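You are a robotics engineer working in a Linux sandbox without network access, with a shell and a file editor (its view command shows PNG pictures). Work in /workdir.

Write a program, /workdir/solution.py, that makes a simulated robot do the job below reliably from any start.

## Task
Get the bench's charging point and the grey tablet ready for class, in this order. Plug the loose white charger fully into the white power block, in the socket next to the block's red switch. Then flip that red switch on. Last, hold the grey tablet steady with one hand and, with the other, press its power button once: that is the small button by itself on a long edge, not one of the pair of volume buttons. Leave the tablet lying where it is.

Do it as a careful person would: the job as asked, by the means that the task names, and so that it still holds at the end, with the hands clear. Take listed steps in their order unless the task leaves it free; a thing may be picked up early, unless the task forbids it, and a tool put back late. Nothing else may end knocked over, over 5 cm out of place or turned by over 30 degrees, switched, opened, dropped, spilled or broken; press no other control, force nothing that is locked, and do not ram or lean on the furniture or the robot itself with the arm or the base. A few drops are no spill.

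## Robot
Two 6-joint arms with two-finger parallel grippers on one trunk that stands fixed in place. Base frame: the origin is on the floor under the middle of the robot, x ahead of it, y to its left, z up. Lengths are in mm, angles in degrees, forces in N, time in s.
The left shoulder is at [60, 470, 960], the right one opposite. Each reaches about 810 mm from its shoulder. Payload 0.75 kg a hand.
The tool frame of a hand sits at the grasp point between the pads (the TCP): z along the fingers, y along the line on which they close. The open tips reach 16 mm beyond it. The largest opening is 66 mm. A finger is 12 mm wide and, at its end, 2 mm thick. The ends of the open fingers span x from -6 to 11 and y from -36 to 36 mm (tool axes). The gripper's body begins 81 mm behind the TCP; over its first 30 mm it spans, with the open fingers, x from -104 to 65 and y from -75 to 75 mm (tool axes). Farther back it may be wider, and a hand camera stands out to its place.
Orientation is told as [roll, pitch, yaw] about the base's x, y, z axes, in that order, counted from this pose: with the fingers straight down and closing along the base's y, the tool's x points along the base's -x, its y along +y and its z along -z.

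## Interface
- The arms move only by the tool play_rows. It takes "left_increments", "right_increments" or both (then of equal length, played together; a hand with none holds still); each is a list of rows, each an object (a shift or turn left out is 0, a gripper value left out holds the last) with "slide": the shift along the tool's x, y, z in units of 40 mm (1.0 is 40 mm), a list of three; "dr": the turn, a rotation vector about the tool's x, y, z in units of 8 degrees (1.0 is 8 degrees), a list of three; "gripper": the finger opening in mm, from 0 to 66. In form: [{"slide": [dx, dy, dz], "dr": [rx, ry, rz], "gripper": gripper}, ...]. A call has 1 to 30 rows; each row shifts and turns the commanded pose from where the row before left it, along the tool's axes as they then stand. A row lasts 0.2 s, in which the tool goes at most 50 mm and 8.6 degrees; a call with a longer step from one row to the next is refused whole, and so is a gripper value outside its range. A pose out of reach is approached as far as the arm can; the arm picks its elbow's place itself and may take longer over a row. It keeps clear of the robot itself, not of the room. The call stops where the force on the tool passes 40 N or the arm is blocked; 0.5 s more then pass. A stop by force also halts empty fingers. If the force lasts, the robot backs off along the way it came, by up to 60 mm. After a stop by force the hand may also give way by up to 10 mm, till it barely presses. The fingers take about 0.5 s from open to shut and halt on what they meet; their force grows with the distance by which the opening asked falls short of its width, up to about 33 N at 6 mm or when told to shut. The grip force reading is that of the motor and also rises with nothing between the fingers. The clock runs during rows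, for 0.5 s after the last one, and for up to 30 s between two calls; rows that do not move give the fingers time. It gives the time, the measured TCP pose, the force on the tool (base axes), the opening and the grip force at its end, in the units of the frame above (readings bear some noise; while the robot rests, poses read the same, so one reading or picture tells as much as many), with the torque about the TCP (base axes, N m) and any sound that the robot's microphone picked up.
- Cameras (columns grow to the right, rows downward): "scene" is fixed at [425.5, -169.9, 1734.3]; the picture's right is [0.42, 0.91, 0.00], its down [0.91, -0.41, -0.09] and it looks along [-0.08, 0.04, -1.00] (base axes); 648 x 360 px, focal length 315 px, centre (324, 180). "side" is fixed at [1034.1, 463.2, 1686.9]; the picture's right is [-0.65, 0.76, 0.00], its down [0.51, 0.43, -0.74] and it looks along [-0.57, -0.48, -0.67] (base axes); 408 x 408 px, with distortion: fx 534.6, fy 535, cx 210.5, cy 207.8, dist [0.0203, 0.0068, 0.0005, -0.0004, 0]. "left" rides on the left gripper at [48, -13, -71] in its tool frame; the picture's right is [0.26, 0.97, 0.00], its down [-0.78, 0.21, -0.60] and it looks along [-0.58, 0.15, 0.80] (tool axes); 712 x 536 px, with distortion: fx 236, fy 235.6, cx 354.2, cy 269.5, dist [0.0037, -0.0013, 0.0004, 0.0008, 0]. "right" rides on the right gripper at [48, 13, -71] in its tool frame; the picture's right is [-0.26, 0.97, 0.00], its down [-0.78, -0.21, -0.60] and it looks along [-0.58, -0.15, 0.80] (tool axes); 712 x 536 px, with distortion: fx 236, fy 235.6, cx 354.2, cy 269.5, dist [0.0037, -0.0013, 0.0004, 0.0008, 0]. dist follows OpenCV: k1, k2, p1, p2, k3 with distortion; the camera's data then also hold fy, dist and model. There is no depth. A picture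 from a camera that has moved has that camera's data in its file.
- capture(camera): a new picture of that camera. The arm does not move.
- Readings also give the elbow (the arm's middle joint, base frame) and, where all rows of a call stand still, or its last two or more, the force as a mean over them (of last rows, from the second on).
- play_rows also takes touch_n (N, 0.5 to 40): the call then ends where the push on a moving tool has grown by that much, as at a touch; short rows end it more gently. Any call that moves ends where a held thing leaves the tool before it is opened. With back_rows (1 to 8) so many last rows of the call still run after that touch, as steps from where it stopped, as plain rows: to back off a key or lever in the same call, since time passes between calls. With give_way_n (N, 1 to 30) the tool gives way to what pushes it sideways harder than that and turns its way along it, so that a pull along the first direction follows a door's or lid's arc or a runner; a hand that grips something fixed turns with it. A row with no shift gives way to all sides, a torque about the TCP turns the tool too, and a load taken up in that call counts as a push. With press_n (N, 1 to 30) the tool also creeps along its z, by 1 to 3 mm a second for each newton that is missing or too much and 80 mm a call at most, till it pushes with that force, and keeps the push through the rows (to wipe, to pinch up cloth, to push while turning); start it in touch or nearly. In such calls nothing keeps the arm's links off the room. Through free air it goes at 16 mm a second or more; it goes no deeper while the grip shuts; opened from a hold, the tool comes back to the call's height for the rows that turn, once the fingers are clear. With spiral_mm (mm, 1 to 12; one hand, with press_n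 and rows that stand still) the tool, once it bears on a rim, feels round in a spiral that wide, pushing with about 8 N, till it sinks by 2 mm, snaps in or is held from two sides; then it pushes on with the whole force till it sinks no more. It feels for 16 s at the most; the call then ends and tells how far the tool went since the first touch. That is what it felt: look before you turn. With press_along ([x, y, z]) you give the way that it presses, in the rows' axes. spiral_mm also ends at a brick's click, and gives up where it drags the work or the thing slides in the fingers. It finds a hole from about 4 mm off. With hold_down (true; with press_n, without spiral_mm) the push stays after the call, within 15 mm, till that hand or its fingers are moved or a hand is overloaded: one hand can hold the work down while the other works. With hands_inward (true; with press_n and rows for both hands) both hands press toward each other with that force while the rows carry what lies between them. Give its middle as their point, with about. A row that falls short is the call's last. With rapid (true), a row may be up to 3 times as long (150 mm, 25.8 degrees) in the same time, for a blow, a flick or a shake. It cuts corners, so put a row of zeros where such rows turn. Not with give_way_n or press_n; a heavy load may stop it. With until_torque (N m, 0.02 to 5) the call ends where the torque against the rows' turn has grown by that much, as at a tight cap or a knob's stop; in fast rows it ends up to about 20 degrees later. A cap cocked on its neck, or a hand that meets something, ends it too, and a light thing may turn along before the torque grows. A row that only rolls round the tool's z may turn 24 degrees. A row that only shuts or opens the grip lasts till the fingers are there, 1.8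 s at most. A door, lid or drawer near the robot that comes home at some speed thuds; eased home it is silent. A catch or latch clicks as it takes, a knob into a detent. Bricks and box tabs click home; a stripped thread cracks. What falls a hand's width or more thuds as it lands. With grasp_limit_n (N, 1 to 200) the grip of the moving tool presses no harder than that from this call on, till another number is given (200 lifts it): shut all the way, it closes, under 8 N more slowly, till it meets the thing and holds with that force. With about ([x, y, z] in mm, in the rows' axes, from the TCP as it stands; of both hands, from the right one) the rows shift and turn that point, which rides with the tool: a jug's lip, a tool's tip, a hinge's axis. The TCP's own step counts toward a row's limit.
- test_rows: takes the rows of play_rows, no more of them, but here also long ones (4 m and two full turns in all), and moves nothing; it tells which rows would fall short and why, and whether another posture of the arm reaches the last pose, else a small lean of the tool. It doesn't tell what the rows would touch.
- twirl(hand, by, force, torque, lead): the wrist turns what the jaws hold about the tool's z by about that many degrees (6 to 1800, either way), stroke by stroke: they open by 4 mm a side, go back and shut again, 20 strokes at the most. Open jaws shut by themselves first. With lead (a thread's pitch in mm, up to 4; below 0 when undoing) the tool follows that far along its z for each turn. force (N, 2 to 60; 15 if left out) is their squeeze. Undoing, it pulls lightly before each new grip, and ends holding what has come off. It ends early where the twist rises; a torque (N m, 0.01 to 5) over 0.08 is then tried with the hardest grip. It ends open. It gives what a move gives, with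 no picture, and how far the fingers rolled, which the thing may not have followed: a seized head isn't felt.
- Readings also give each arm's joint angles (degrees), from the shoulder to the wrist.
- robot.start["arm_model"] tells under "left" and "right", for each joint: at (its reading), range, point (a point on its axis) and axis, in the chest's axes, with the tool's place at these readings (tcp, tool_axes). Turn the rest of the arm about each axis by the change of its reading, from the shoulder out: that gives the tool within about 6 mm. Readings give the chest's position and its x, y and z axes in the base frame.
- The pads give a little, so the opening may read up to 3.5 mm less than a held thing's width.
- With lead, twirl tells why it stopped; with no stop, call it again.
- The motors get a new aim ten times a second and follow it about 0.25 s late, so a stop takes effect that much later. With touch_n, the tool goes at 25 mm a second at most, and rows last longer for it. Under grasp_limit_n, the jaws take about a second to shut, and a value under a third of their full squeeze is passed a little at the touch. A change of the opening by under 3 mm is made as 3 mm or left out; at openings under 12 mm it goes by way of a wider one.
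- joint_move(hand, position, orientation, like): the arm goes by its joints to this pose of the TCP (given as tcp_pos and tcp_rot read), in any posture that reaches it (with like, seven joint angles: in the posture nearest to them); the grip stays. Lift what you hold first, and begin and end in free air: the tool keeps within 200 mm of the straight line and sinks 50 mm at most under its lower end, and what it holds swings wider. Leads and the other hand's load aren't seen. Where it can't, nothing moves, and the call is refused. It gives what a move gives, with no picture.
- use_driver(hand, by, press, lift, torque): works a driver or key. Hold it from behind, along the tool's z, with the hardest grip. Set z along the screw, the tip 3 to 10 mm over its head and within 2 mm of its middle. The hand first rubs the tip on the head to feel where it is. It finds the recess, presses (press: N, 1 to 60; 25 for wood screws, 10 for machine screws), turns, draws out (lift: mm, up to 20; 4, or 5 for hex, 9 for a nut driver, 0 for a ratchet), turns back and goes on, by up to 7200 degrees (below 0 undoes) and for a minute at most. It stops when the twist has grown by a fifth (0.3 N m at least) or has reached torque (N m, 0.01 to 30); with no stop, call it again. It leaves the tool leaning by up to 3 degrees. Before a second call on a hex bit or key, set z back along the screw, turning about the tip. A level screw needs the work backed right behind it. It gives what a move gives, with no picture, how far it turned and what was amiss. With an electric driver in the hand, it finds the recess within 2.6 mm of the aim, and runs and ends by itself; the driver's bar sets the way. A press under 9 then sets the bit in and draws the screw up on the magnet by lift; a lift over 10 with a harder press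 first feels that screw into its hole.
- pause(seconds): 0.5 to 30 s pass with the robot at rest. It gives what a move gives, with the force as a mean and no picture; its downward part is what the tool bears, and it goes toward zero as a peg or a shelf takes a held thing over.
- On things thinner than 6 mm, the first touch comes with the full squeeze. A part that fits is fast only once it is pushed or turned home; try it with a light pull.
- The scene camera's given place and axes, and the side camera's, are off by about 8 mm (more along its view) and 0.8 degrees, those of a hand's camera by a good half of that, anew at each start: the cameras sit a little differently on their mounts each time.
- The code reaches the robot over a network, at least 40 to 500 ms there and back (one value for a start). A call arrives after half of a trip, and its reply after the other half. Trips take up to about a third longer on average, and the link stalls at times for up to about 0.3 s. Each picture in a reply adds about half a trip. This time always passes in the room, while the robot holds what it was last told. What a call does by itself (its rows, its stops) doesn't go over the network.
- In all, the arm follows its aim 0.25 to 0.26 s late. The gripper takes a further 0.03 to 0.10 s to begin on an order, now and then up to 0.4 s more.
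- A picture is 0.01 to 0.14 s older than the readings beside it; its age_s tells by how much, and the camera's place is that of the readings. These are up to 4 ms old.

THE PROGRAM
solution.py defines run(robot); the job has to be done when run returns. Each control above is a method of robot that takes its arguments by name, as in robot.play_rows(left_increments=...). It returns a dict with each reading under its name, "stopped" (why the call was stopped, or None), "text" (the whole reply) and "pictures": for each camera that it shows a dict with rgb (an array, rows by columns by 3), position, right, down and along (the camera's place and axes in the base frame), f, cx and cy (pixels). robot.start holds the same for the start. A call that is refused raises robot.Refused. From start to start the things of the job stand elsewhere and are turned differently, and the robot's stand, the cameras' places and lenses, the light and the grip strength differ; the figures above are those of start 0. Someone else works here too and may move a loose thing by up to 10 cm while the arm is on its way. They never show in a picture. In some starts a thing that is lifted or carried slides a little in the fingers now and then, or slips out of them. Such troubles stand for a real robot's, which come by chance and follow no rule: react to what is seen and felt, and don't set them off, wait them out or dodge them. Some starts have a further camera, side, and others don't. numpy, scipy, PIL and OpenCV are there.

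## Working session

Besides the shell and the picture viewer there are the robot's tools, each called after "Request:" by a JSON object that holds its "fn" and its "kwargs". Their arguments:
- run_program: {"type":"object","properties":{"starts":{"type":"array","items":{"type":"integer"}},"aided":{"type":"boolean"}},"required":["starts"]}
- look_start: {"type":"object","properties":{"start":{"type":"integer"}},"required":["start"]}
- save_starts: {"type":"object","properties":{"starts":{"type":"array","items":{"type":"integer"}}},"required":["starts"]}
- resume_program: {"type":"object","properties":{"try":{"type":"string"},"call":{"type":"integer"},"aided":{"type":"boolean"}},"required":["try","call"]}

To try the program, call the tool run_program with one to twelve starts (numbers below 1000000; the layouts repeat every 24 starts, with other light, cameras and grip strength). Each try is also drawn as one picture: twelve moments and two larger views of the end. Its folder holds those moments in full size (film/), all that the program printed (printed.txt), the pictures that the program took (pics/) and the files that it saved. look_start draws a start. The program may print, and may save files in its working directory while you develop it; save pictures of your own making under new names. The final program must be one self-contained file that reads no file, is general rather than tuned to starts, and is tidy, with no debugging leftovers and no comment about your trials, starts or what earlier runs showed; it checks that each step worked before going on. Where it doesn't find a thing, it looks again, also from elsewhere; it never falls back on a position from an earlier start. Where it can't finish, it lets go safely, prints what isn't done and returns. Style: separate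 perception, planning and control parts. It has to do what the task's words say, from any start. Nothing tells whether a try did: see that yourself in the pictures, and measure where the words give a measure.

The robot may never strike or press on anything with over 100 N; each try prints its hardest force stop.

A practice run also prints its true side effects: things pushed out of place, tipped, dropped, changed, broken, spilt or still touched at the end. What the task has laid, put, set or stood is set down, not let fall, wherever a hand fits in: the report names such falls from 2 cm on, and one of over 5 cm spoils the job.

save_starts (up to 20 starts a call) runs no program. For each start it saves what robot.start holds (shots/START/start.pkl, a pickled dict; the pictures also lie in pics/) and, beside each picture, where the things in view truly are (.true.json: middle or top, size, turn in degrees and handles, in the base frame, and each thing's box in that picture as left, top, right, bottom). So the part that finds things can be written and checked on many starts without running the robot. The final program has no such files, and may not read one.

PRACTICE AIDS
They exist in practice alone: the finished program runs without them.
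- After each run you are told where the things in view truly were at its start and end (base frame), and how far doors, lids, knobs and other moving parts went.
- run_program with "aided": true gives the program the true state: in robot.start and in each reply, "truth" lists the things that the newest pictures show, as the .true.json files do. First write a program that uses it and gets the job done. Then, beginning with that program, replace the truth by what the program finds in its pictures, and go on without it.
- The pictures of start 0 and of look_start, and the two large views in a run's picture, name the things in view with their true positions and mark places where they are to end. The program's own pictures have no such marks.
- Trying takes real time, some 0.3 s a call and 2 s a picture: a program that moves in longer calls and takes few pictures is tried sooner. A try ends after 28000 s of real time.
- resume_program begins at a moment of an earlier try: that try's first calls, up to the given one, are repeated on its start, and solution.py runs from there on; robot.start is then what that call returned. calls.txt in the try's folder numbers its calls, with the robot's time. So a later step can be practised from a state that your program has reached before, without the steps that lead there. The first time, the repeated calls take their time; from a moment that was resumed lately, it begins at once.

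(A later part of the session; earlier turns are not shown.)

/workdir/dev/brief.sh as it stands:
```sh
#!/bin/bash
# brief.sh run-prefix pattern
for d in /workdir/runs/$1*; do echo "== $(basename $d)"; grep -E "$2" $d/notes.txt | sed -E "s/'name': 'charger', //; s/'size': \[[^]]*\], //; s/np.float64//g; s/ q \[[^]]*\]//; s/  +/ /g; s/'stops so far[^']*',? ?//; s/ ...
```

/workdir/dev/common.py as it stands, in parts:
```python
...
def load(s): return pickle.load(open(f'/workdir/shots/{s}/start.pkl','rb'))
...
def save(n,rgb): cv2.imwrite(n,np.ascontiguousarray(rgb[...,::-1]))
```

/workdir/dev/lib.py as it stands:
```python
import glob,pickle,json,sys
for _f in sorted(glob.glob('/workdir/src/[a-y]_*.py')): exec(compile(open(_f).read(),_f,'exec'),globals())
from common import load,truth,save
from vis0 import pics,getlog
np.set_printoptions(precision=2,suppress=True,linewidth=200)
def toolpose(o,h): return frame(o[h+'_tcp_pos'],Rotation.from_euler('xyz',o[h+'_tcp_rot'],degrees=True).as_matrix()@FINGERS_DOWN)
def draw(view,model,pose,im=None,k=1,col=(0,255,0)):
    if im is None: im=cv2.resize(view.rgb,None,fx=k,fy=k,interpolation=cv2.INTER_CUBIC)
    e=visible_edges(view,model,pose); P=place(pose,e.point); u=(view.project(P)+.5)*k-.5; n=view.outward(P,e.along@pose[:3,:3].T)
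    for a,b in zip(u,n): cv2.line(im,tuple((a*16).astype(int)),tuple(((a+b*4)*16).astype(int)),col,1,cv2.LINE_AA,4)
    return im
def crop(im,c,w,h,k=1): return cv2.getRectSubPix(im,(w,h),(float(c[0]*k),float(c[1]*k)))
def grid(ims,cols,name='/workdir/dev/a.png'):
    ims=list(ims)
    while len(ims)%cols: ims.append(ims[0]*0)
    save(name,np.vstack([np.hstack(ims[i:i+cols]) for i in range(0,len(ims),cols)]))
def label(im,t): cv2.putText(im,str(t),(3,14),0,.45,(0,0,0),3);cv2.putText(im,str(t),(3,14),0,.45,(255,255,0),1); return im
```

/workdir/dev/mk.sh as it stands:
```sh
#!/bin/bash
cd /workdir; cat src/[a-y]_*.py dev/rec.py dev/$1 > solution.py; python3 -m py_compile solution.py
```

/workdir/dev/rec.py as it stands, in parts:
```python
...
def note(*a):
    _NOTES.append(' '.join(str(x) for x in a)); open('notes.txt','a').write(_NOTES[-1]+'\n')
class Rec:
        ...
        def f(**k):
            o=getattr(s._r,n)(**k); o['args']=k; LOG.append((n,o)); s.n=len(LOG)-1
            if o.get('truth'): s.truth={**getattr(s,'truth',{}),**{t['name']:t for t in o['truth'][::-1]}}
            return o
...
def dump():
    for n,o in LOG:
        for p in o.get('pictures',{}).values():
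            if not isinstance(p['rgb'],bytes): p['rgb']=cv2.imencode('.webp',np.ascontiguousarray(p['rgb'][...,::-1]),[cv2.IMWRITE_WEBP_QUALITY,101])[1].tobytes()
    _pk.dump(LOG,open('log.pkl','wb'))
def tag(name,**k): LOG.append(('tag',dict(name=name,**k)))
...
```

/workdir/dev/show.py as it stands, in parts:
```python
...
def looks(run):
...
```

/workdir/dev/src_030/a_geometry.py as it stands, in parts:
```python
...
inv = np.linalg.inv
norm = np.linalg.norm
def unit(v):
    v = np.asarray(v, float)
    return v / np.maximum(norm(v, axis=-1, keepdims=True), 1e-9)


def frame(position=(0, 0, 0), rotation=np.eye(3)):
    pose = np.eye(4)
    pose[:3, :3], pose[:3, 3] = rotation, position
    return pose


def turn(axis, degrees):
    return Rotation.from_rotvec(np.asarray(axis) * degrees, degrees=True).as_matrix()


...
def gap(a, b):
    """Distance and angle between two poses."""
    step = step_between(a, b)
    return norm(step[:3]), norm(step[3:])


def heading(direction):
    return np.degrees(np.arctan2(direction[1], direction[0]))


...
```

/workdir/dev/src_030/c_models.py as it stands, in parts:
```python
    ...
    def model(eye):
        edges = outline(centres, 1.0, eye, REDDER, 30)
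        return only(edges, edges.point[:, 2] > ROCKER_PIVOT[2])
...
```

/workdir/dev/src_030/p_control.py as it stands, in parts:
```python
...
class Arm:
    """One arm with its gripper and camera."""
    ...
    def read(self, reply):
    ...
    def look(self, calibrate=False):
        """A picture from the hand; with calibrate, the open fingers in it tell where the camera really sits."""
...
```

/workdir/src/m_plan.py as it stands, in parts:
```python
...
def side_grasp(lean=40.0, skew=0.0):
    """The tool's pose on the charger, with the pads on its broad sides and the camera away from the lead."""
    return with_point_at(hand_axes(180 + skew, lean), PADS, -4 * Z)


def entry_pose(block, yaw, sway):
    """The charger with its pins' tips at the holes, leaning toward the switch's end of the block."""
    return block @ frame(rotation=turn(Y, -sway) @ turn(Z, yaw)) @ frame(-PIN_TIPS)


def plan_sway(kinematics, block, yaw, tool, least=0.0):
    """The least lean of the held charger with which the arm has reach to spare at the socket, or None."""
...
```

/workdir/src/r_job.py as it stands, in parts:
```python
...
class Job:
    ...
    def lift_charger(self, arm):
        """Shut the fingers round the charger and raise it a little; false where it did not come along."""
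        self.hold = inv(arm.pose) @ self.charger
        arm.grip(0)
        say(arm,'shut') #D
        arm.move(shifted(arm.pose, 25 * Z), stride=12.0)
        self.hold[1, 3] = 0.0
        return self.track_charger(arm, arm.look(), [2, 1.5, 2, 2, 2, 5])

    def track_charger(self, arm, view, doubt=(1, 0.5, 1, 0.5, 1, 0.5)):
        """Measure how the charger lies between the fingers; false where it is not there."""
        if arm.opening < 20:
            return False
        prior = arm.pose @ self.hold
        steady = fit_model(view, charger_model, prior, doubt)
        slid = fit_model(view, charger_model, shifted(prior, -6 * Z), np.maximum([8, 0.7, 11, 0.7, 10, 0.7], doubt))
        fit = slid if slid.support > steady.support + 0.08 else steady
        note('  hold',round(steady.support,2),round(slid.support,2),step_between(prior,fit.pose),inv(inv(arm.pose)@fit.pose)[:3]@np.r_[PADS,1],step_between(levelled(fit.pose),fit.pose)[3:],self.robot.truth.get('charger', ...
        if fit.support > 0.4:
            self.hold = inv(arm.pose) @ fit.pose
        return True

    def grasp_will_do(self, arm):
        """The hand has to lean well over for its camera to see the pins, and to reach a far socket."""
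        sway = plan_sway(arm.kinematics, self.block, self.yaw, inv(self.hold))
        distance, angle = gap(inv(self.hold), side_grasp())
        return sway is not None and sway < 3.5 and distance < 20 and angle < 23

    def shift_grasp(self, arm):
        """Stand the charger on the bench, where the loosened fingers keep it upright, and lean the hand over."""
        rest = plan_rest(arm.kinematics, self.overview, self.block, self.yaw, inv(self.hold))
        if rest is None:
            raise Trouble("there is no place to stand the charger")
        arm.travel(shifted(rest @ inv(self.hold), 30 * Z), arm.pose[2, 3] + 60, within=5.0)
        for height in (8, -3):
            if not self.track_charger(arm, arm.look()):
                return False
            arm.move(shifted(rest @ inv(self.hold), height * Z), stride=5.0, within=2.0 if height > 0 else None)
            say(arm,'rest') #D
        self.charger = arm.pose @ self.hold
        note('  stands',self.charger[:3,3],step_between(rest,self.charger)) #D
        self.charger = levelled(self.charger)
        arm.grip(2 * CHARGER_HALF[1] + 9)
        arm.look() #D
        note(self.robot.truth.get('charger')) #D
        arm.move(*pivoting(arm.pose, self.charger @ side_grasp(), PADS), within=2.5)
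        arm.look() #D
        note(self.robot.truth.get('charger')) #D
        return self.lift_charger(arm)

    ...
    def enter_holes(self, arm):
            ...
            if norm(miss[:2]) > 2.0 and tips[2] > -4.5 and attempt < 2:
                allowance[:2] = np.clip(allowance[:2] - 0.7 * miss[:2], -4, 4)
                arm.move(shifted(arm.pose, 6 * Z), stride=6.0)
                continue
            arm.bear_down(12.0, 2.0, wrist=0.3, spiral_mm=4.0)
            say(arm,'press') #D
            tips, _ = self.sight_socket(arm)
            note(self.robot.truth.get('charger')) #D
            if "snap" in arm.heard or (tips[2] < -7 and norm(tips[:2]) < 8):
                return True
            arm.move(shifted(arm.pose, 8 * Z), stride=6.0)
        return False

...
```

Request:
{"fn": "run_program", "kwargs": {"starts": [1,9,10,19], "aided": true}}

```text
start 1: the program ran to its end; ended at 208 s after 111 calls; force stops 0; side effects: none; picture: runs/031_start1/film.png
truly, at the start (base frame, mm): charger middle [296.0, -56.0, 736.0], turned -150.0 degrees; desk socket middle [627.0, -285.0, 746.0], turned -90.0 degrees; power block switch middle [547.0, -280.0, 748.0], turned to -12.0 degrees (shut -12.0, open 12.0); tablet middle [340.0, 70.0, 710.0], turned 90.0 degrees; grey tablet power button middle [418.0, 2.0, 712.0], slid to -0.0 (shut 0.0, open 0.0); charging plug middle [465.0, 51.0, 708.0], turned 0.0 degrees; charging lead middle [501.0, -76.0, 711.0]; spray bottle trigger middle [780.0, 13.0, 930.0], turned to -0.0 degrees (shut 0.0, open 20.0)
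truly, at the end (base frame, mm): charger middle [627.0, -285.0, 771.0], turned -90.0 degrees; desk socket middle [627.0, -285.0, 746.0], turned -90.0 degrees; power block switch middle [547.0, -280.0, 748.0], turned to -12.0 degrees (shut -12.0, open 12.0); tablet middle [340.0, 70.0, 710.0], turned 90.0 degrees; charging lead middle [598.0, -85.0, 714.0]; tablet middle [510.0, 565.0, 710.0], turned 176.0 degrees; spray bottle trigger middle [780.0, 13.0, 930.0], turned to -0.0 degrees (shut 0.0, open 20.0); spray bottle middle [780.0, 50.0, 840.0], turned 90.0 degrees; charging plug middle [465.0, 51.0, 708.0], turned 0.0 degrees
truly, parts that move: power block switch turns from -12 (shut) to 12 (open) degrees: -12 at the start, -12 to -12 on the way, -12 at the end; grey tablet power button slides from 0 (shut) to 0 (open) mm: -0 at the start, -0 to -0 on the way, -0 at the end; spray bottle trigger turns from 0 (shut) to 20 (open) degrees: -0 at the start, -0 to -0 on the way, -0 at the end; grey tablet volume up button slides from 0 (shut) to 0 (open) mm: -0 at the start, -0 to -0 on the way, -0 at the end; grey tablet volume down button slides from 0 (shut) to 0 (open) mm: -0 at the start, -0 to -0 on the way, -0 at the end

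start 9: the program ran to its end; ended at 110 s after 70 calls; force stops 0; side effects: none; picture: runs/031_start9/film.png
truly, at the start (base frame, mm): charger middle [239.0, -68.0, 737.0], turned -127.0 degrees; desk socket middle [577.0, -235.0, 746.0], turned -90.0 degrees; power block switch middle [497.0, -230.0, 748.0], turned to -12.0 degrees (shut -12.0, open 12.0); tablet middle [290.0, 120.0, 710.0], turned 90.0 degrees; grey tablet power button middle [368.0, 52.0, 712.0], slid to -0.0 (shut 0.0, open 0.0); grey tablet volume down button middle [256.0, 52.0, 712.0], slid to -0.0 (shut 0.0, open 0.0); charging lead middle [432.0, -61.0, 710.0]; charging plug middle [415.0, 101.0, 708.0], turned 0.0 degrees; spray bottle trigger middle [730.0, 63.0, 930.0], turned to -0.0 degrees (shut 0.0, open 20.0); spray bottle middle [730.0, 100.0, 840.0], turned 90.0 degrees
truly, at the end (base frame, mm): charger middle [577.0, -234.0, 771.0], turned -90.0 degrees; desk socket middle [577.0, -235.0, 746.0], turned -90.0 degrees; power block switch middle [497.0, -230.0, 748.0], turned to -12.0 degrees (shut -12.0, open 12.0); tablet middle [290.0, 120.0, 710.0], turned 90.0 degrees; charging lead middle [559.0, -61.0, 713.0]; tablet middle [460.0, 615.0, 710.0], turned 176.0 degrees; spray bottle trigger middle [730.0, 63.0, 930.0], turned to -0.0 degrees (shut 0.0, open 20.0); spray bottle middle [730.0, 100.0, 840.0], turned 90.0 degrees; charging plug middle [415.0, 101.0, 708.0], turned 2.0 degrees; highlighter middle [671.0, 315.0, 713.0], turned 95.0 degrees; pen middle [680.0, 375.0, 710.0], turned -4.0 degrees; notebook middle [675.0, 500.0, 711.0], turned -93.0 degrees; grey tablet volume down button middle [256.0, 52.0, 712.0], slid to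 -0.0 (shut 0.0, open 0.0)
truly, parts that move: power block switch turns from -12 (shut) to 12 (open) degrees: -12 at the start, -12 to -12 on the way, -12 at the end; grey tablet power button slides from 0 (shut) to 0 (open) mm: -0 at the start, -0 to -0 on the way, -0 at the end; grey tablet volume down button slides from 0 (shut) to 0 (open) mm: -0 at the start, -0 to -0 on the way, -0 at the end; spray bottle trigger turns from 0 (shut) to 20 (open) degrees: -0 at the start, -0 to -0 on the way, -0 at the end; grey tablet volume up button slides from 0 (shut) to 0 (open) mm: -0 at the start, -0 to -0 on the way, -0 at the end

start 10: the program ran to its end; ended at 134 s after 93 calls; force stops 1, the hardest at 40 N; side effects: none; picture: runs/031_start10/film.png
truly, at the start (base frame, mm): charger middle [367.0, 49.0, 736.0], turned 112.0 degrees; desk socket middle [627.0, -185.0, 746.0], turned -90.0 degrees; power block switch middle [547.0, -180.0, 748.0], turned to -12.0 degrees (shut -12.0, open 12.0); tablet middle [340.0, 170.0, 710.0], turned 90.0 degrees; grey tablet power button middle [418.0, 102.0, 712.0], slid to -0.0 (shut 0.0, open 0.0); charging plug middle [465.0, 151.0, 708.0], turned 0.0 degrees; charging lead middle [539.0, 4.0, 711.0]
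truly, at the end (base frame, mm): charger middle [627.0, -185.0, 771.0], turned -90.0 degrees; desk socket middle [627.0, -185.0, 746.0], turned -90.0 degrees; power block switch middle [547.0, -180.0, 748.0], turned to -12.0 degrees (shut -12.0, open 12.0); tablet middle [340.0, 170.0, 710.0], turned 90.0 degrees; charging lead middle [572.0, 4.0, 714.0]; spray bottle trigger middle [780.0, 113.0, 930.0], turned to -0.0 degrees (shut 0.0, open 20.0); charging plug middle [465.0, 151.0, 708.0], turned -4.0 degrees; spray bottle middle [780.0, 150.0, 840.0], turned 90.0 degrees; tablet middle [510.0, 665.0, 710.0], turned 176.0 degrees
truly, parts that move: power block switch turns from -12 (shut) to 12 (open) degrees: -12 at the start, -12 to -12 on the way, -12 at the end; grey tablet power button slides from 0 (shut) to 0 (open) mm: -0 at the start, -0 to -0 on the way, -0 at the end; spray bottle trigger turns from 0 (shut) to 20 (open) degrees: -0 at the start, -0 to -0 on the way, -0 at the end; grey tablet volume down button slides from 0 (shut) to 0 (open) mm: -0 at the start, -0 to -0 on the way, -0 at the end; grey tablet volume up button slides from 0 (shut) to 0 (open) mm: -0 at the start, -0 to -0 on the way, -0 at the end

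start 19: the program ran to its end; ended at 118 s after 89 calls; force stops 1, the hardest at 40 N; side effects: none; picture: runs/031_start19/film.png
truly, at the start (base frame, mm): charger middle [350.0, -57.0, 737.0], turned 53.0 degrees; desk socket middle [627.0, -235.0, 746.0], turned -90.0 degrees; power block switch middle [547.0, -230.0, 748.0], turned to -12.0 degrees (shut -12.0, open 12.0); tablet middle [340.0, 120.0, 710.0], turned 90.0 degrees; grey tablet power button middle [418.0, 52.0, 712.0], slid to -0.0 (shut 0.0, open 0.0); charging plug middle [465.0, 101.0, 708.0], turned 0.0 degrees; charging lead middle [490.0, -88.0, 711.0]; spray bottle trigger middle [780.0, 63.0, 930.0], turned to -0.0 degrees (shut 0.0, open 20.0)
truly, at the end (base frame, mm): charger middle [627.0, -235.0, 771.0], turned -90.0 degrees; desk socket middle [627.0, -235.0, 746.0], turned -90.0 degrees; power block switch middle [547.0, -230.0, 748.0], turned to -12.0 degrees (shut -12.0, open 12.0); tablet middle [340.0, 120.0, 710.0], turned 90.0 degrees; charging lead middle [544.0, -79.0, 719.0]; spray bottle trigger middle [780.0, 63.0, 930.0], turned to -0.0 degrees (shut 0.0, open 20.0); tablet middle [510.0, 615.0, 710.0], turned 176.0 degrees; spray bottle middle [780.0, 100.0, 840.0], turned 90.0 degrees; charging plug middle [465.0, 101.0, 708.0], turned 0.0 degrees
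truly, parts that move: power block switch turns from -12 (shut) to 12 (open) degrees: -12 at the start, -12 to -12 on the way, -12 at the end; grey tablet power button slides from 0 (shut) to 0 (open) mm: -0 at the start, -0 to -0 on the way, -0 at the end; spray bottle trigger turns from 0 (shut) to 20 (open) degrees: -0 at the start, -0 to -0 on the way, -0 at the end; grey tablet volume down button slides from 0 (shut) to 0 (open) mm: -0 at the start, -0 to -0 on the way, -0 at the end; grey tablet volume up button slides from 0 (shut) to 0 (open) mm: -0 at the start, -0 to -0 on the way, -0 at the end
```

```bash
cd /workdir; dev/brief.sh 031 'grasp|stands|proud|TROUBLE|^\{|rest|push' 150 | grep -v "788.0\], 'yaw" | cut -c1-130; grep -E 'hold' runs/031_start1/notes.txt | head -12 | cut -c1-150
```

```text
== 031_start1
grasp ((-90.00000000000001), (14.999999999999998)) [297.5 -57.86 744.92] -149.46778345221523 0.9461715097228686 [ 0. -0.04 -0.06 0
30 rest t 52.2 [ 395.48 -305.35 763.82] F [ -2.6 -1. -10.2] w 29.0 27.7 
32 rest t 54.9 [ 398.19 -304.65 754.71] F [-10.6 -4.3 14.3] w 29.0 28.3 
 stands [ 398.33 -302.62 745.04] [-0.22 1.35 -0.96 0.27 0.01 -0.15]
{'centre': [395.0, -303.0, 736.0], 'yaw': -88.0, 'tilt': 6, 'foot_top_z': [703.0, 769.0]}
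{'centre': [395.0, -303.0, 736.0], 'yaw': -88.0, 'tilt': 7, 'foot_top_z': [703.0, 770.0]}
{'centre': [627.0, -287.0, 782.0], 'yaw': -93.0, 'tilt': 3, 'foot_top_z': [749.0, 815.0]}
{'centre': [627.0, -284.0, 782.0], 'yaw': -93.0, 'tilt': 1, 'foot_top_z': [750.0, 814.0]}
{'centre': [628.0, -285.0, 787.0], 'yaw': -93.0, 'tilt': 3, 'foot_top_z': [754.0, 820.0]}
{'centre': [626.0, -285.0, 776.0], 'yaw': -91.0, 'tilt': 1, 'foot_top_z': [744.0, 808.0]}
105 push [0. 0. 0.] moved [-0.08 -0.91 -6.2 ] t 195.1 [ 627.51 -289.07 781.38] F [11.7 3. 24.5] w 29.2 28.3 ['heard: snap']
 proud 0.73 0.93 [-0.88 0.4 -1.48 2.23 0.82 -0.25] {'centre': [627.0, -285.0, 771.0], 'yaw': -90.0, 'tilt': 0, 'foot_top_z': [739.
== 031_start10
grasp ((-90.00000000000001), (-14.999999999999998)) [368.11 50.73 744.35] 113.32586596916248 0.9676869402329127 [ 0. -0.07 -0.11 0
32 rest t 48.7 [ 397.09 -175.62 761.28] F [ 0.2 -0.1 4.4] w 29.0 32.9 
34 rest t 50.3 [ 396.81 -174.41 752.79] F [-11.4 -9.9 9.9] w 29.0 33.2 
 stands [ 397.29 -179.96 744.39] [-0.52 -0.48 -1.61 -0.02 0.01 -0.17]
{'centre': [397.0, -181.0, 737.0], 'yaw': -106.0, 'tilt': 1, 'foot_top_z': [705.0, 768.0]}
{'centre': [395.0, -181.0, 736.0], 'yaw': -107.0, 'tilt': 0, 'foot_top_z': [705.0, 768.0]}
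49 rest t 68.0 [ 397.99 -182.1 758.24] F [ 7.3 4.1 -11.4] w 29.1 33.5 
51 rest t 70.2 [ 398.13 -181.05 748.59] F [-1.6 1. 8. ] w 29.1 32.9 
 stands [ 397.98 -179.29 746.04] [-1.18 0.23 0.04 -0.05 0.12 -0.41]
{'centre': [396.0, -182.0, 737.0], 'yaw': -104.0, 'tilt': 1, 'foot_top_z': [705.0, 768.0]}
{'centre': [398.0, -182.0, 737.0], 'yaw': -104.0, 'tilt': 4, 'foot_top_z': [704.0, 769.0]}
{'centre': [625.0, -184.0, 785.0], 'yaw': -88.0, 'tilt': 5, 'foot_top_z': [751.0, 819.0]}
{'centre': [625.0, -183.0, 775.0], 'yaw': -90.0, 'tilt': 6, 'foot_top_z': [741.0, 809.0]}
 proud 0.74 0.94 [-1.71 -0.01 4.78 0.93 -0.48 -0.92] {'centre': [627.0, -183.0, 775.0], 'yaw': -90.0, 'tilt': 4, 'foot_top_z': [74
84 push [0. 0. 0.] moved [ 0.47 -4.59 -5.67] t 119.6 [ 631.24 -186.23 821.8 ] F [13.6 5.7 27.2] w 0.0 26.0 ['heard: snap', ]
 proud 0.79 0.9 [ 0.95 -0.44 0.95 -0.34 -0.18 -0.35] {'centre': [627.0, -185.0, 771.0], 'yaw': -90.0, 'tilt': 0, 'foot_top_z': [73
== 031_start19
grasp ((-76.00000000000001), (20.0)) [349.69 -60.08 744.51] 54.86662979403908 0.8634496855239073 [ 0. -0.05 -0.01 -1.52 0.89 -0.2 
{'centre': [626.0, -235.0, 784.0], 'yaw': -87.0, 'tilt': 2, 'foot_top_z': [752.0, 817.0]}
{'centre': [626.0, -235.0, 776.0], 'yaw': -89.0, 'tilt': 2, 'foot_top_z': [744.0, 808.0]}
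 proud 0.85 0.85 [-0.48 -0.69 4.72 0.13 -0.69 -0.65] {'centre': [627.0, -235.0, 776.0], 'yaw': -90.0, 'tilt': 0, 'foot_top_z': [74
80 push [0. 0. 0.] moved [-0.47 0.45 -6.12] t 104.3 [ 629.17 -244.02 822. ] F [14.9 4.8 26.9] w 0.0 22.7 ['heard: snap', ]
 proud 0.84 0.88 [-0.9 -0.78 -1.09 0.38 -0.23 -0.52] {'centre': [627.0, -235.0, 771.0], 'yaw': -90.0, 'tilt': 0, 'foot_top_z': [73
== 031_start9
grasp ((-97.00000000000001), (-30.000000000000004)) [240.29 -70.55 745.13] -127.37613180942168 0.8819249644875526 [ 0. -0.03 -0.03
31 rest t 45.8 [ 349.46 -217.57 754.91] F [ -9. -11.5 4.9] w 30.0 28.3 
33 rest t 48.0 [ 349.16 -216.36 746.49] F [ -9.7 -11.4 11.3] w 30.0 28.2 
 stands [ 348.35 -222.07 744.74] [-1.66 0.96 -1.26 0.16 0.17 0.12]
{'centre': [344.0, -220.0, 736.0], 'yaw': -90.0, 'tilt': 5, 'foot_top_z': [704.0, 769.0]}
{'centre': [344.0, -220.0, 736.0], 'yaw': -89.0, 'tilt': 5, 'foot_top_z': [704.0, 769.0]}
{'centre': [578.0, -234.0, 777.0], 'yaw': -89.0, 'tilt': 4, 'foot_top_z': [743.0, 810.0]}
64 push [0. 0. 0.] moved [-0.48 -0.73 -6.3 ] t 98.2 [ 578.16 -240.27 786.29] F [ 3.8 1.1 26.6] w 29.2 30.0 ['heard: snap']
 proud 0.59 0.92 [-1.01 -0.21 0.17 -1.61 1.81 1.26] {'centre': [577.0, -234.0, 771.0], 'yaw': -90.0, 'tilt': 2, 'foot_top_z': [739
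  hold 0.83 0.83 [-0.5  -0.07 -0.1  -0.17 -0.13  0.12] [ 1.99  0.09 -3.09] [ 0.21 -0.43  0.  ] 1
  hold 0.76 0.86 [ 0.06  0.1  -2.5  -0.3  -3.83 -0.43] [ 1.89  0.01 -0.72] [-0.67 -3.44 -0.02] 3
  hold 0.85 0.86 [ 0.07 -0.    0.12 -0.06 -0.45 -0.02] [ 1.81  0.01 -0.86] [-0.29 -0.29 -0.  ] 1
  hold 0.78 0.83 [-2.31 -0.25  0.08  3.08  0.95  2.67] [ 2.57 -0.19 -5.25] [ 2.96  1.09 -0.03] 3
  hold 0.76 0.77 [ 0.03 -0.03  0.99  0.12  0.86  0.07] [ 2.63 -0.18 -6.2 ] [ 0.52  0.97 -0.  ] 1
  hold 0.84 0.83 [-0.01  0.   -0.46  0.1   0.77  0.01] [ 2.71 -0.2  -5.7 ] [ 0.72  0.33 -0.  ] 2
  hold 0.78 0.79 [ 0.02 -0.01  0.2   0.05  0.67 -0.12] [ 2.76 -0.19 -5.87] [ 0.18  0.75 -0.  ] 2
  hold 0.79 0.81 [-0.11 -0.07 -0.12 -0.22  0.98 -0.01] [ 2.96 -0.09 -5.7 ] [ 0.07  1.22 -0.  ] 3
  hold 0.67 0.7 [ 0.37 -0.46  1.97 -0.36  1.35 -0.22] [ 2.77  0.43 -7.6 ] [ 2.91  3.9  -0.1 ] 3
  hold 0.72 0.73 [ 0.31 -0.11 -0.27 -0.76  0.83  0.05] [ 2.56  0.63 -7.28] [ 1.98  4.43 -0.08] 3
  hold 0.71 0.73 [-0.33  0.04  0.66 -0.25  1.35  0.04] [ 3.08  0.63 -7.87] [-0.25  1.12  0.  ] 2
  hold 0.76 0.75 [0.08 0.   0.13 0.12 0.99 0.01] [ 3.14  0.61 -7.95] [ 0.9   1.33 -0.01] 2
```

```bash
cd /workdir; dev/brief.sh 031_start10 'hold|socket|shut' 140 | head -24; dev/brief.sh 031_start1 'socket|down|miss|press|^\{' 140 | sed -n '4,52p'
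```

```text
== 031_start10
25 shut t 36.2 [371.32 43.98 753.24] F [13.3 17.5 -3.1] w 28.9 33.1 
 hold 0.79 0.79 [-0.16 0.43 -1.4 1.29 -1.4 -0.14] [-0.38 -0.46 -1.07] [ 1.19 -1.1 0.01] 1
 hold 0.84 0.85 [-0.2 0.04 -0.44 0.06 -0.02 -0.27] [-0.17 -0.5 -0.63] [ 0.29 0.22 -0. ] 1
 hold 0.84 0.85 [-0.09 -0. -0.03 0.07 -0.39 -0.26] [-0.09 -0.5 -0.6 ] [ 0.37 -0.27 0. ] 1
40 shut t 59.2 [ 397.14 -184.98 748.97] F [ 9.8 4.5 -6.7] w 29.1 33.0 
 hold 0.86 0.84 [ 2.94 -0.31 1.49 -0.57 2.41 -1.34] [-2.54 0.29 -6.78] [-0.75 2.62 0.02] 2
 hold 0.86 0.84 [-0.07 -0.01 -0.06 -0.03 0.2 -0.03] [-2.45 0.3 -6.73] [-0.17 -0.06 -0. ] 3
 hold 0.83 0.93 [-0.6 0.21 0.59 -0.22 -1.81 -0.05] [-2.07 0.11 -7.25] [-0.15 -1.97 -0. ] 3
56 shut t 74.2 [ 399.93 -185.08 751.39] F [10.6 3.2 -5.3] w 29.1 33.0 
 hold 0.88 0.89 [-0.27 0.76 0.16 -1.35 4.39 -2.33] [ 1.49 -0.55 -5.11] [-1.28 4.19 0.05] 3
 hold 0.85 0.83 [ 0.8 -0.2 -0.51 0.22 1.27 -0.14] [ 0.79 -0.37 -4.59] [ 1.91 1.3 -0.02] 3
 socket 0.86 135 [-4.61 -2.54 28.19] [-1.79 1.37 -0.12] 3.0 [60.79 40.84]
 hold 0.8 0.75 [-0.13 0.04 -0.17 0.08 0.27 0.01] [ 0.94 -0.42 -4.42] [ 3.75 -0.16 0.01] 5
 socket 0.84 117 [ 0.18 -0.52 13.14] [ 0.03 0.01 -0.15] 3.0 [61.93 40.89]
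 hold 0.76 0.8 [ 0.05 -0.06 0.18 -0.17 0.26 0.1 ] [ 0.92 -0.36 -4.6 ] [ 3.68 -0.1 0. ] 5
 socket 0.91 109 [-0.16 -0.02 3.49] [-0.23 -0. 0.44] 3.0 [63. 40.66]
 hold 0.76 0.77 [-0.19 0.05 -0.06 0.05 -0.05 0.14] [ 1.1 -0.41 -4.53] [ 4.08 0.48 -0.02] 5
 socket 0.87 109 [ 0.51 3.29 -3.79] [0.14 0.61 0.54] 3.0 [63.42 41.49]
 hold 0.74 0.74 [-0.22 0. -0.42 0.61 0.34 0.05] [ 1.35 -0.45 -4.1 ] [ 5.73 2.54 -0.13] 6
 socket 0.94 99 [ 1. 4.99 -13.97] [ 1.72 2.52 -1.14] 3.0 [62.07 46.96]
 socket 0.97 133 [-0.27 -1.03 39.28] [0.5 1.09 0.01] 0.0 [56.62 48.94]
 socket 0.94 124 [ 1.5 0.63 14.68] [0.74 0.42 0.55] 0.0 [59.12 48. ]
 socket 0.94 110 [0.4 0.78 5.68] [ 0.23 0.81 -0.04] 0.0 [59.92 48.24]
53 down t 85.8 [ 630.16 -291.09 801.36] F [-22.1 -2.9 5.7] w 29.8 28.3 
 socket 0.88 109 [ 1.7 0.45 -0.77] [ 0.14 1.3 -0.4 ] 0.0 [60.61 47.85]
{'centre': [629.0, -287.0, 788.0], 'yaw': -90.0, 'tilt': 3, 'foot_top_z': [755.0, 821.0]}
 miss [ 1.56 -0.45 0. ] [0. 0. 0.]
55 press t 99.4 [ 627.58 -292.09 794.06] F [-2.1 -0.9 0.2] w 29.2 28.1 ['the right tool went since the first touch: [-4.5, -1.5, -6.9]', 'it
 socket 0.94 99 [ 0.69 0.77 -5.78] [2.91 4.03 0.33] 0.0 [58.86 53.47]
{'centre': [627.0, -287.0, 782.0], 'yaw': -93.0, 'tilt': 3, 'foot_top_z': [749.0, 815.0]}
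 socket 0.95 110 [-0.08 0.74 5.59] [1.83 4.47 0.12] 0.0 [57.61 53.5 ]
 socket 0.91 109 [-0.03 1.29 4.07] [-0.3 1.07 0.12] 0.0 [59.2 48.71]
 socket 0.94 111 [3.01 2.4 6.73] [0.95 1.47 0.07] 0.0 [58.69 48.9 ]
 socket 0.93 108 [0.04 0.18 1.73] [ 0.22 0.09 -0.17] 0.0 [58.79 48.73]
72 down t 120.4 [ 629.87 -289.97 800.88] F [-22.4 -2.3 5.7] w 29.2 28.5 
 socket 0.88 106 [ 0.67 -0.03 -0.06] [ 0.04 -0.48 0.55] 0.0 [59.32 48.16]
{'centre': [628.0, -286.0, 788.0], 'yaw': -93.0, 'tilt': 4, 'foot_top_z': [755.0, 821.0]}
 miss [ 0.66 -0.09 0. ] [0. 0. 0.]
74 press t 133.1 [ 627.89 -287.47 794.08] F [ 2.6 -0.8 0.3] w 29.0 27.9 ['the right tool went since the first touch: [-3.8, 1.9, -6.8]', 'it
 socket 0.94 103 [ 0.07 2.83 -6.49] [1.83 0.5 0.84] 0.0 [58.13 52.05]
{'centre': [627.0, -284.0, 782.0], 'yaw': -93.0, 'tilt': 1, 'foot_top_z': [750.0, 814.0]}
 socket 0.94 112 [2.13 2.9 8.53] [1.94 0.36 0.76] 0.0 [57.15 51.42]
 socket 0.9 106 [-1.01 -0.63 1.37] [-0.53 0.19 -0.34] 0.0 [58.55 49.34]
 socket 0.92 110 [1.03 0.02 4.2 ] [ 0.49 -0.03 0.02] 0.0 [58.32 49.15]
 socket 0.9 109 [0.55 0.77 3.94] [ 0.06 0.14 -0.48] 0.0 [58.21 49.32]
87 down t 150.3 [ 632.17 -288.57 800.19] F [-23.8 -2.4 6.5] w 29.0 28.5 
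 socket 0.94 109 [ 3.51 1.56 -0.59] [ 0.64 0.43 -0.43] 0.0 [58.95 48.85]
{'centre': [631.0, -285.0, 788.0], 'yaw': -93.0, 'tilt': 2, 'foot_top_z': [756.0, 820.0]}
 miss [3.41 0.97 0. ] [0. 0. 0.]
89 press t 168.5 [ 634.57 -279.07 799.39] F [-22. -1.8 11.5] w 29.0 28.4 ['the right tool went since the first touch: [1.1, 9.5, -0.5]']
 socket 0.97 113 [ 7.09 11.84 -0.87] [ 2.03 1.84 -0.54] 0.0 [59.18 48.99]
{'centre': [634.0, -275.0, 788.0], 'yaw': -94.0, 'tilt': 1, 'foot_top_z': [756.0, 819.0]}
 socket 0.97 111 [ 6.04 7.63 -0.72] [ 1.67 0.88 -0.34] 0.0 [59.31 48.28]
 socket 0.92 108 [-0.72 1.52 3.31] [-0.55 0.9 -0.15] 0.0 [58.86 48.18]
 socket 0.94 105 [-0.06 -0.88 1.92] [-0.16 -0.49 -0.31] 0.0 [58.36 48.83]
101 down t 184.2 [ 629.48 -287.86 799.38] F [-9.1 -1.1 6.7] w 29.0 28.2 
 socket 0.95 103 [ 0.41 1.3 -1.93] [ 0.52 -0.55 -0.34] 0.0 [58.71 49.02]
{'centre': [628.0, -285.0, 787.0], 'yaw': -93.0, 'tilt': 3, 'foot_top_z': [754.0, 820.0]}
 miss [ 0.08 -0.55 0. ] [0. 0. 0.]
103 press t 189.7 [ 627.59 -288.17 787.58] F [9.5 0.8 1.1] w 29.0 28.1 ['the right tool went since the first touch: [-0.9, -0.5, -7.4]', 'it
 socket 0.94 98 [ -0.12 2.09 -12.23] [2.25 1.63 2.63] 0.0 [59.14 51.1 ]
{'centre': [626.0, -285.0, 776.0], 'yaw': -91.0, 'tilt': 1, 'foot_top_z': [744.0, 808.0]}
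== 031_start10
{'centre': [397.0, -181.0, 737.0], 'yaw': -106.0, 'tilt': 1, 'foot_top_z': [705.0, 768.0]}
{'centre': [395.0, -181.0, 736.0], 'yaw': -107.0, 'tilt': 0, 'foot_top_z': [705.0, 768.0]}
{'centre': [396.0, -182.0, 737.0], 'yaw': -104.0, 'tilt': 1, 'foot_top_z': [705.0, 768.0]}
{'centre': [398.0, -182.0, 737.0], 'yaw': -104.0, 'tilt': 4, 'foot_top_z': [704.0, 769.0]}
 socket 0.86 135 [-4.61 -2.54 28.19] [-1.79 1.37 -0.12] 3.0 [60.79 40.84]
 socket 0.84 117 [ 0.18 -0.52 13.14] [ 0.03 0.01 -0.15] 3.0 [61.93 40.89]
```

```bash
cd /workdir; cat > dev/t35.py <<'E'
from show import *
for run in sys.argv[1:]:
    out=[]
    for l in looks(run):
        b=[f for f in l['fits'] if f['model']=='block_model']; c=[f for f in l['fits'] if f['model']=='charger_model']
        if b and c and l['opening']<35:
            T={t['name']:t for t in l['reply']['truth']}
            if 'charger' not in T: continue
            B=inv(b[0]['fit'][0]); tool=B@l['tool']; ch=B@c[0]['fit'][0]
            h=inv(l['tool'])@c[0]['fit'][0]
            out.append((T['charger']['yaw'],(heading(tool[:3,1])+90+90)%180-90-90,heading(ch[:3,0]),np.degrees(h[0,1]),np.degrees(h[2,1]),h[1,3]))
    o=np.array(out); o[:,:3]=(o[:,:3])%180-90
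    print(run,len(o),'true-tool yaw',np.median(o[:,0]-o[:,1]).round(1),'true-est',np.median(o[:,0]-o[:,2]).round(1),'hold skew',np.median(o[:,3:],0))
E
python3 dev/t35.py 031_start1 031_start9 031_start10 031_start19 030_start1 030_start2 030_start6 030_start9 030_start23 029_start12 029_start13 029_start14
```

```text
031_start1 22 true-tool yaw -89.6 true-est -3.1 hold skew [-3.6   0.65  0.87]
031_start9 6 true-tool yaw -87.3 true-est 0.2 hold skew [-2.75  0.47 -0.18]
031_start10 5 true-tool yaw 88.6 true-est 1.6 hold skew [ 3.16 -0.71 -0.56]
031_start19 14 true-tool yaw 89.4 true-est 2.6 hold skew [3.58 0.27 0.35]
030_start1 5 true-tool yaw 90.1 true-est 0.8 hold skew [-0.64 -0.23 -0.09]
030_start2 12 true-tool yaw 90.0 true-est 1.9 hold skew [-1.57  1.26 -0.67]
030_start6 7 true-tool yaw 90.2 true-est 1.7 hold skew [-0.58  1.83 -0.58]
030_start9 8 true-tool yaw -89.8 true-est -1.6 hold skew [ 1.46 -1.14  0.48]
030_start23 11 true-tool yaw 90.2 true-est 1.0 hold skew [ 0.07  1.12 -0.47]
029_start12 9 true-tool yaw 89.7 true-est 0.1 hold skew [-0.16  0.48 -0.32]
029_start13 6 true-tool yaw 89.2 true-est 0.0 hold skew [-0.65  0.65 -0.25]
029_start14 5 true-tool yaw -89.5 true-est -0.0 hold skew [0.68 0.24 0.47]
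```

```bash
cd /workdir; python3 - <<'E'
import json,glob
f=sorted(glob.glob('shots/1/pics/*scene*.true.json'))[0]
d=json.load(open(f))
for t in (d if isinstance(d,list) else d.get('things',d)):
    if any(k in str(t.get('name')) for k in('charger','socket','goal')): print(t)
E
grep -h "proud" runs/02[0-9]*/notes.txt runs/03*/notes.txt | grep -oE "'centre': \[[^]]*\]|'tilt': [0-9]+|'foot_top_z': \[[^]]*\]" | paste - - - | awk '{print $4,$6,$8,$9}' | sort | uniq -c
python3 - <<'E'
from PIL import Image
im=Image.open('/workdir/runs/031_start1/film.png'); im.crop((640,600,1280,1000)).resize((1280,800),Image.LANCZOS).save('/workdir/dev/a.png')
E
```

```text
{'name': 'charger', 'centre': [296.0, -56.0, 736.0], 'size': [44.0, 30.0, 63.0], 'yaw': -150.0, 'tilt': 0, 'foot_top_z': [705.0, 768.0], 'box': [270, 197, 291, 228]}
{'name': 'desk socket', 'centre': [627.0, -285.0, 746.0], 'size': [84.0, 84.0, 20.0], 'yaw': -90.0, 'tilt': 0, 'foot_top_z': [736.0, 756.0], 'box': [447, 148, 506, 205]}
     11 771.0] 0 [739.0, 802.0]
      1 771.0] 2 [739.0, 803.0]
      1 772.0] 3 [739.0, 805.0]
      5 772.0] 4 [739.0, 805.0]
      2 774.0] 1 [742.0, 806.0]
      1 774.0] 3 [741.0, 807.0]
      3 775.0] 1 [743.0, 807.0]
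      2 775.0] 2 [743.0, 807.0]
      2 775.0] 3 [742.0, 808.0]
      1 775.0] 4 [742.0, 809.0]
      1 776.0] 0 [745.0, 808.0]
      1 777.0] 3 [744.0, 810.0]
```

View /workdir/dev/a.png

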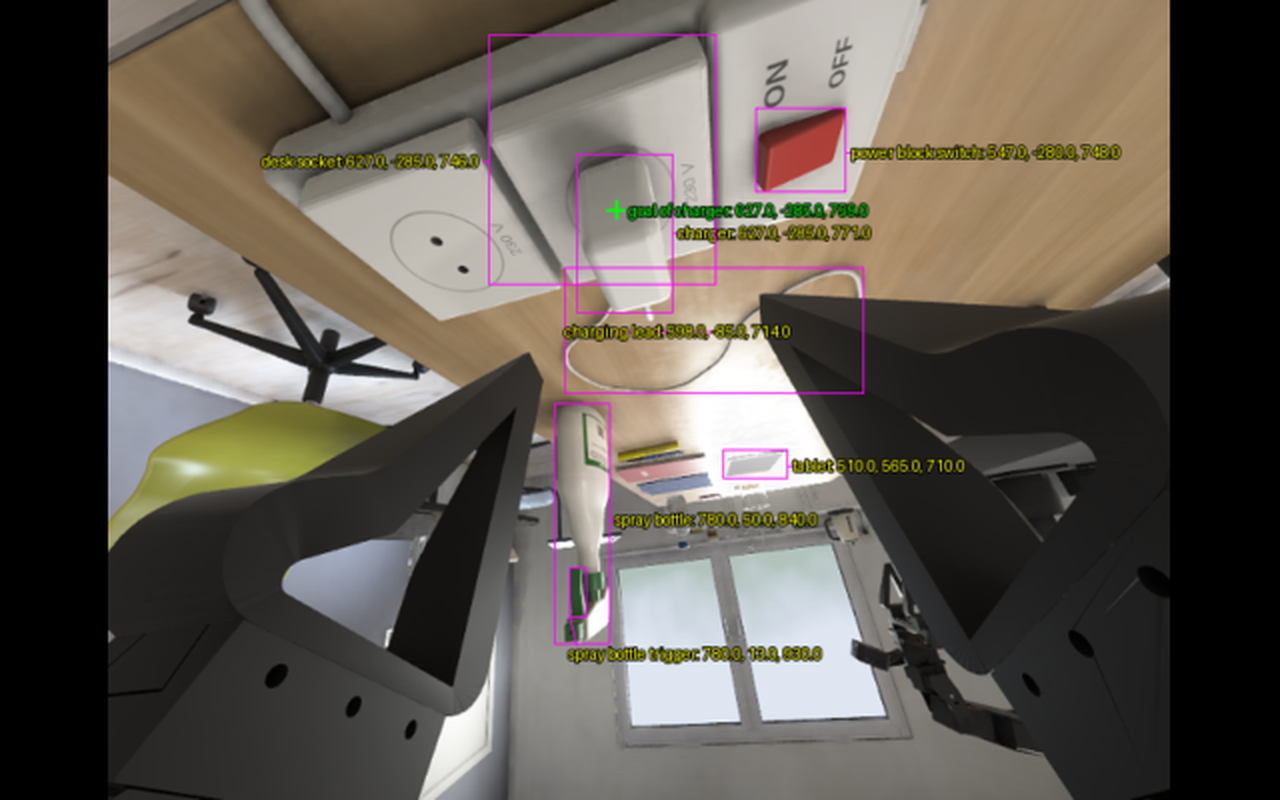

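```bash
cd /workdir; python3 - <<'E'
p='src/m_plan.py'; s=open(p).read()
s=s.replace('''def entry_pose''','''def squared(hold):
    """The charger's pose in the hand once the pads lie flat on two of its faces."""
    across = hold[:3, np.abs(hold[1, :3]).argmax()]
    twist = np.cross(across * np.sign(across[1]), Y)
    return frame(hold[:3, 3] * [1, 0, 1], turn(unit(twist), np.degrees(np.arcsin(norm(twist)))) @ hold[:3, :3])


def entry_pose''')
open(p,'w').write(s)
p='src/r_job.py'; s=open(p).read()
s=s.replace('''        self.hold[1, 3] = 0.0
        return self.track_charger(arm, arm.look(), [2, 1.5, 2, 2, 2, 5])
''','''        return self.track_charger(arm, arm.look(), [2, 0.7, 2, 0.5, 2, 0.5])
''')
s=s.replace("doubt=(1, 0.5, 1, 0.5, 1, 0.5)","doubt=(1, 0.7, 1, 0.5, 1, 0.5)")
s=s.replace("prior = arm.pose @ self.hold\n","prior = arm.pose @ squared(self.hold)\n")
s=s.replace("np.maximum([8, 0.7, 11, 0.7, 10, 0.7], doubt)","[8, 0.7, 11, 0.5, 10, 0.5]")
old=s[s.index("        sway = plan_sway(arm.kinematics, self.block, self.yaw, inv(self.hold))"):s.index("    def shift_grasp")]
s=s.replace(old,'''        sway, best = (plan_sway(arm.kinematics, self.block, self.yaw, tool) for tool in (inv(self.hold), side_grasp()))
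        distance, angle = gap(inv(self.hold), side_grasp())
        return sway is not None and sway < (best or 0) + 2.5 and distance < 20 and angle < 23

''')
s=s.replace("(tips[2] < -7 and norm(tips[:2]) < 8)","(tips[2] < -4.5 and norm(tips[:2]) < 8)")
open(p,'w').write(s)
E
cat > dev/e5.py <<'E'

_run=run
def run(robot):
    robot=Rec(robot)
    try: _run(robot)
    except Trouble as t: note('TROUBLE',t); print('TROUBLE',t)
    finally: dump()
_look=Arm.look
def _l(self,*a,**k):
    v=_look(self,*a,**k); tag('look',hand=self.hand,pose=v.pose,tool=self.pose,opening=self.opening); return v
Arm.look=_l
_fit=fit_model
def fit_model(view,model,prior,sigma,*a,**k):
    f=_fit(view,model,prior,sigma,*a,**k); tag('fit',model=model.__qualname__.split('.')[0],prior=prior,sigma=sigma,fit=tuple(f),view=view.pose); return f
E
dev/mk.sh e5.py
```

```text
(no output)
```

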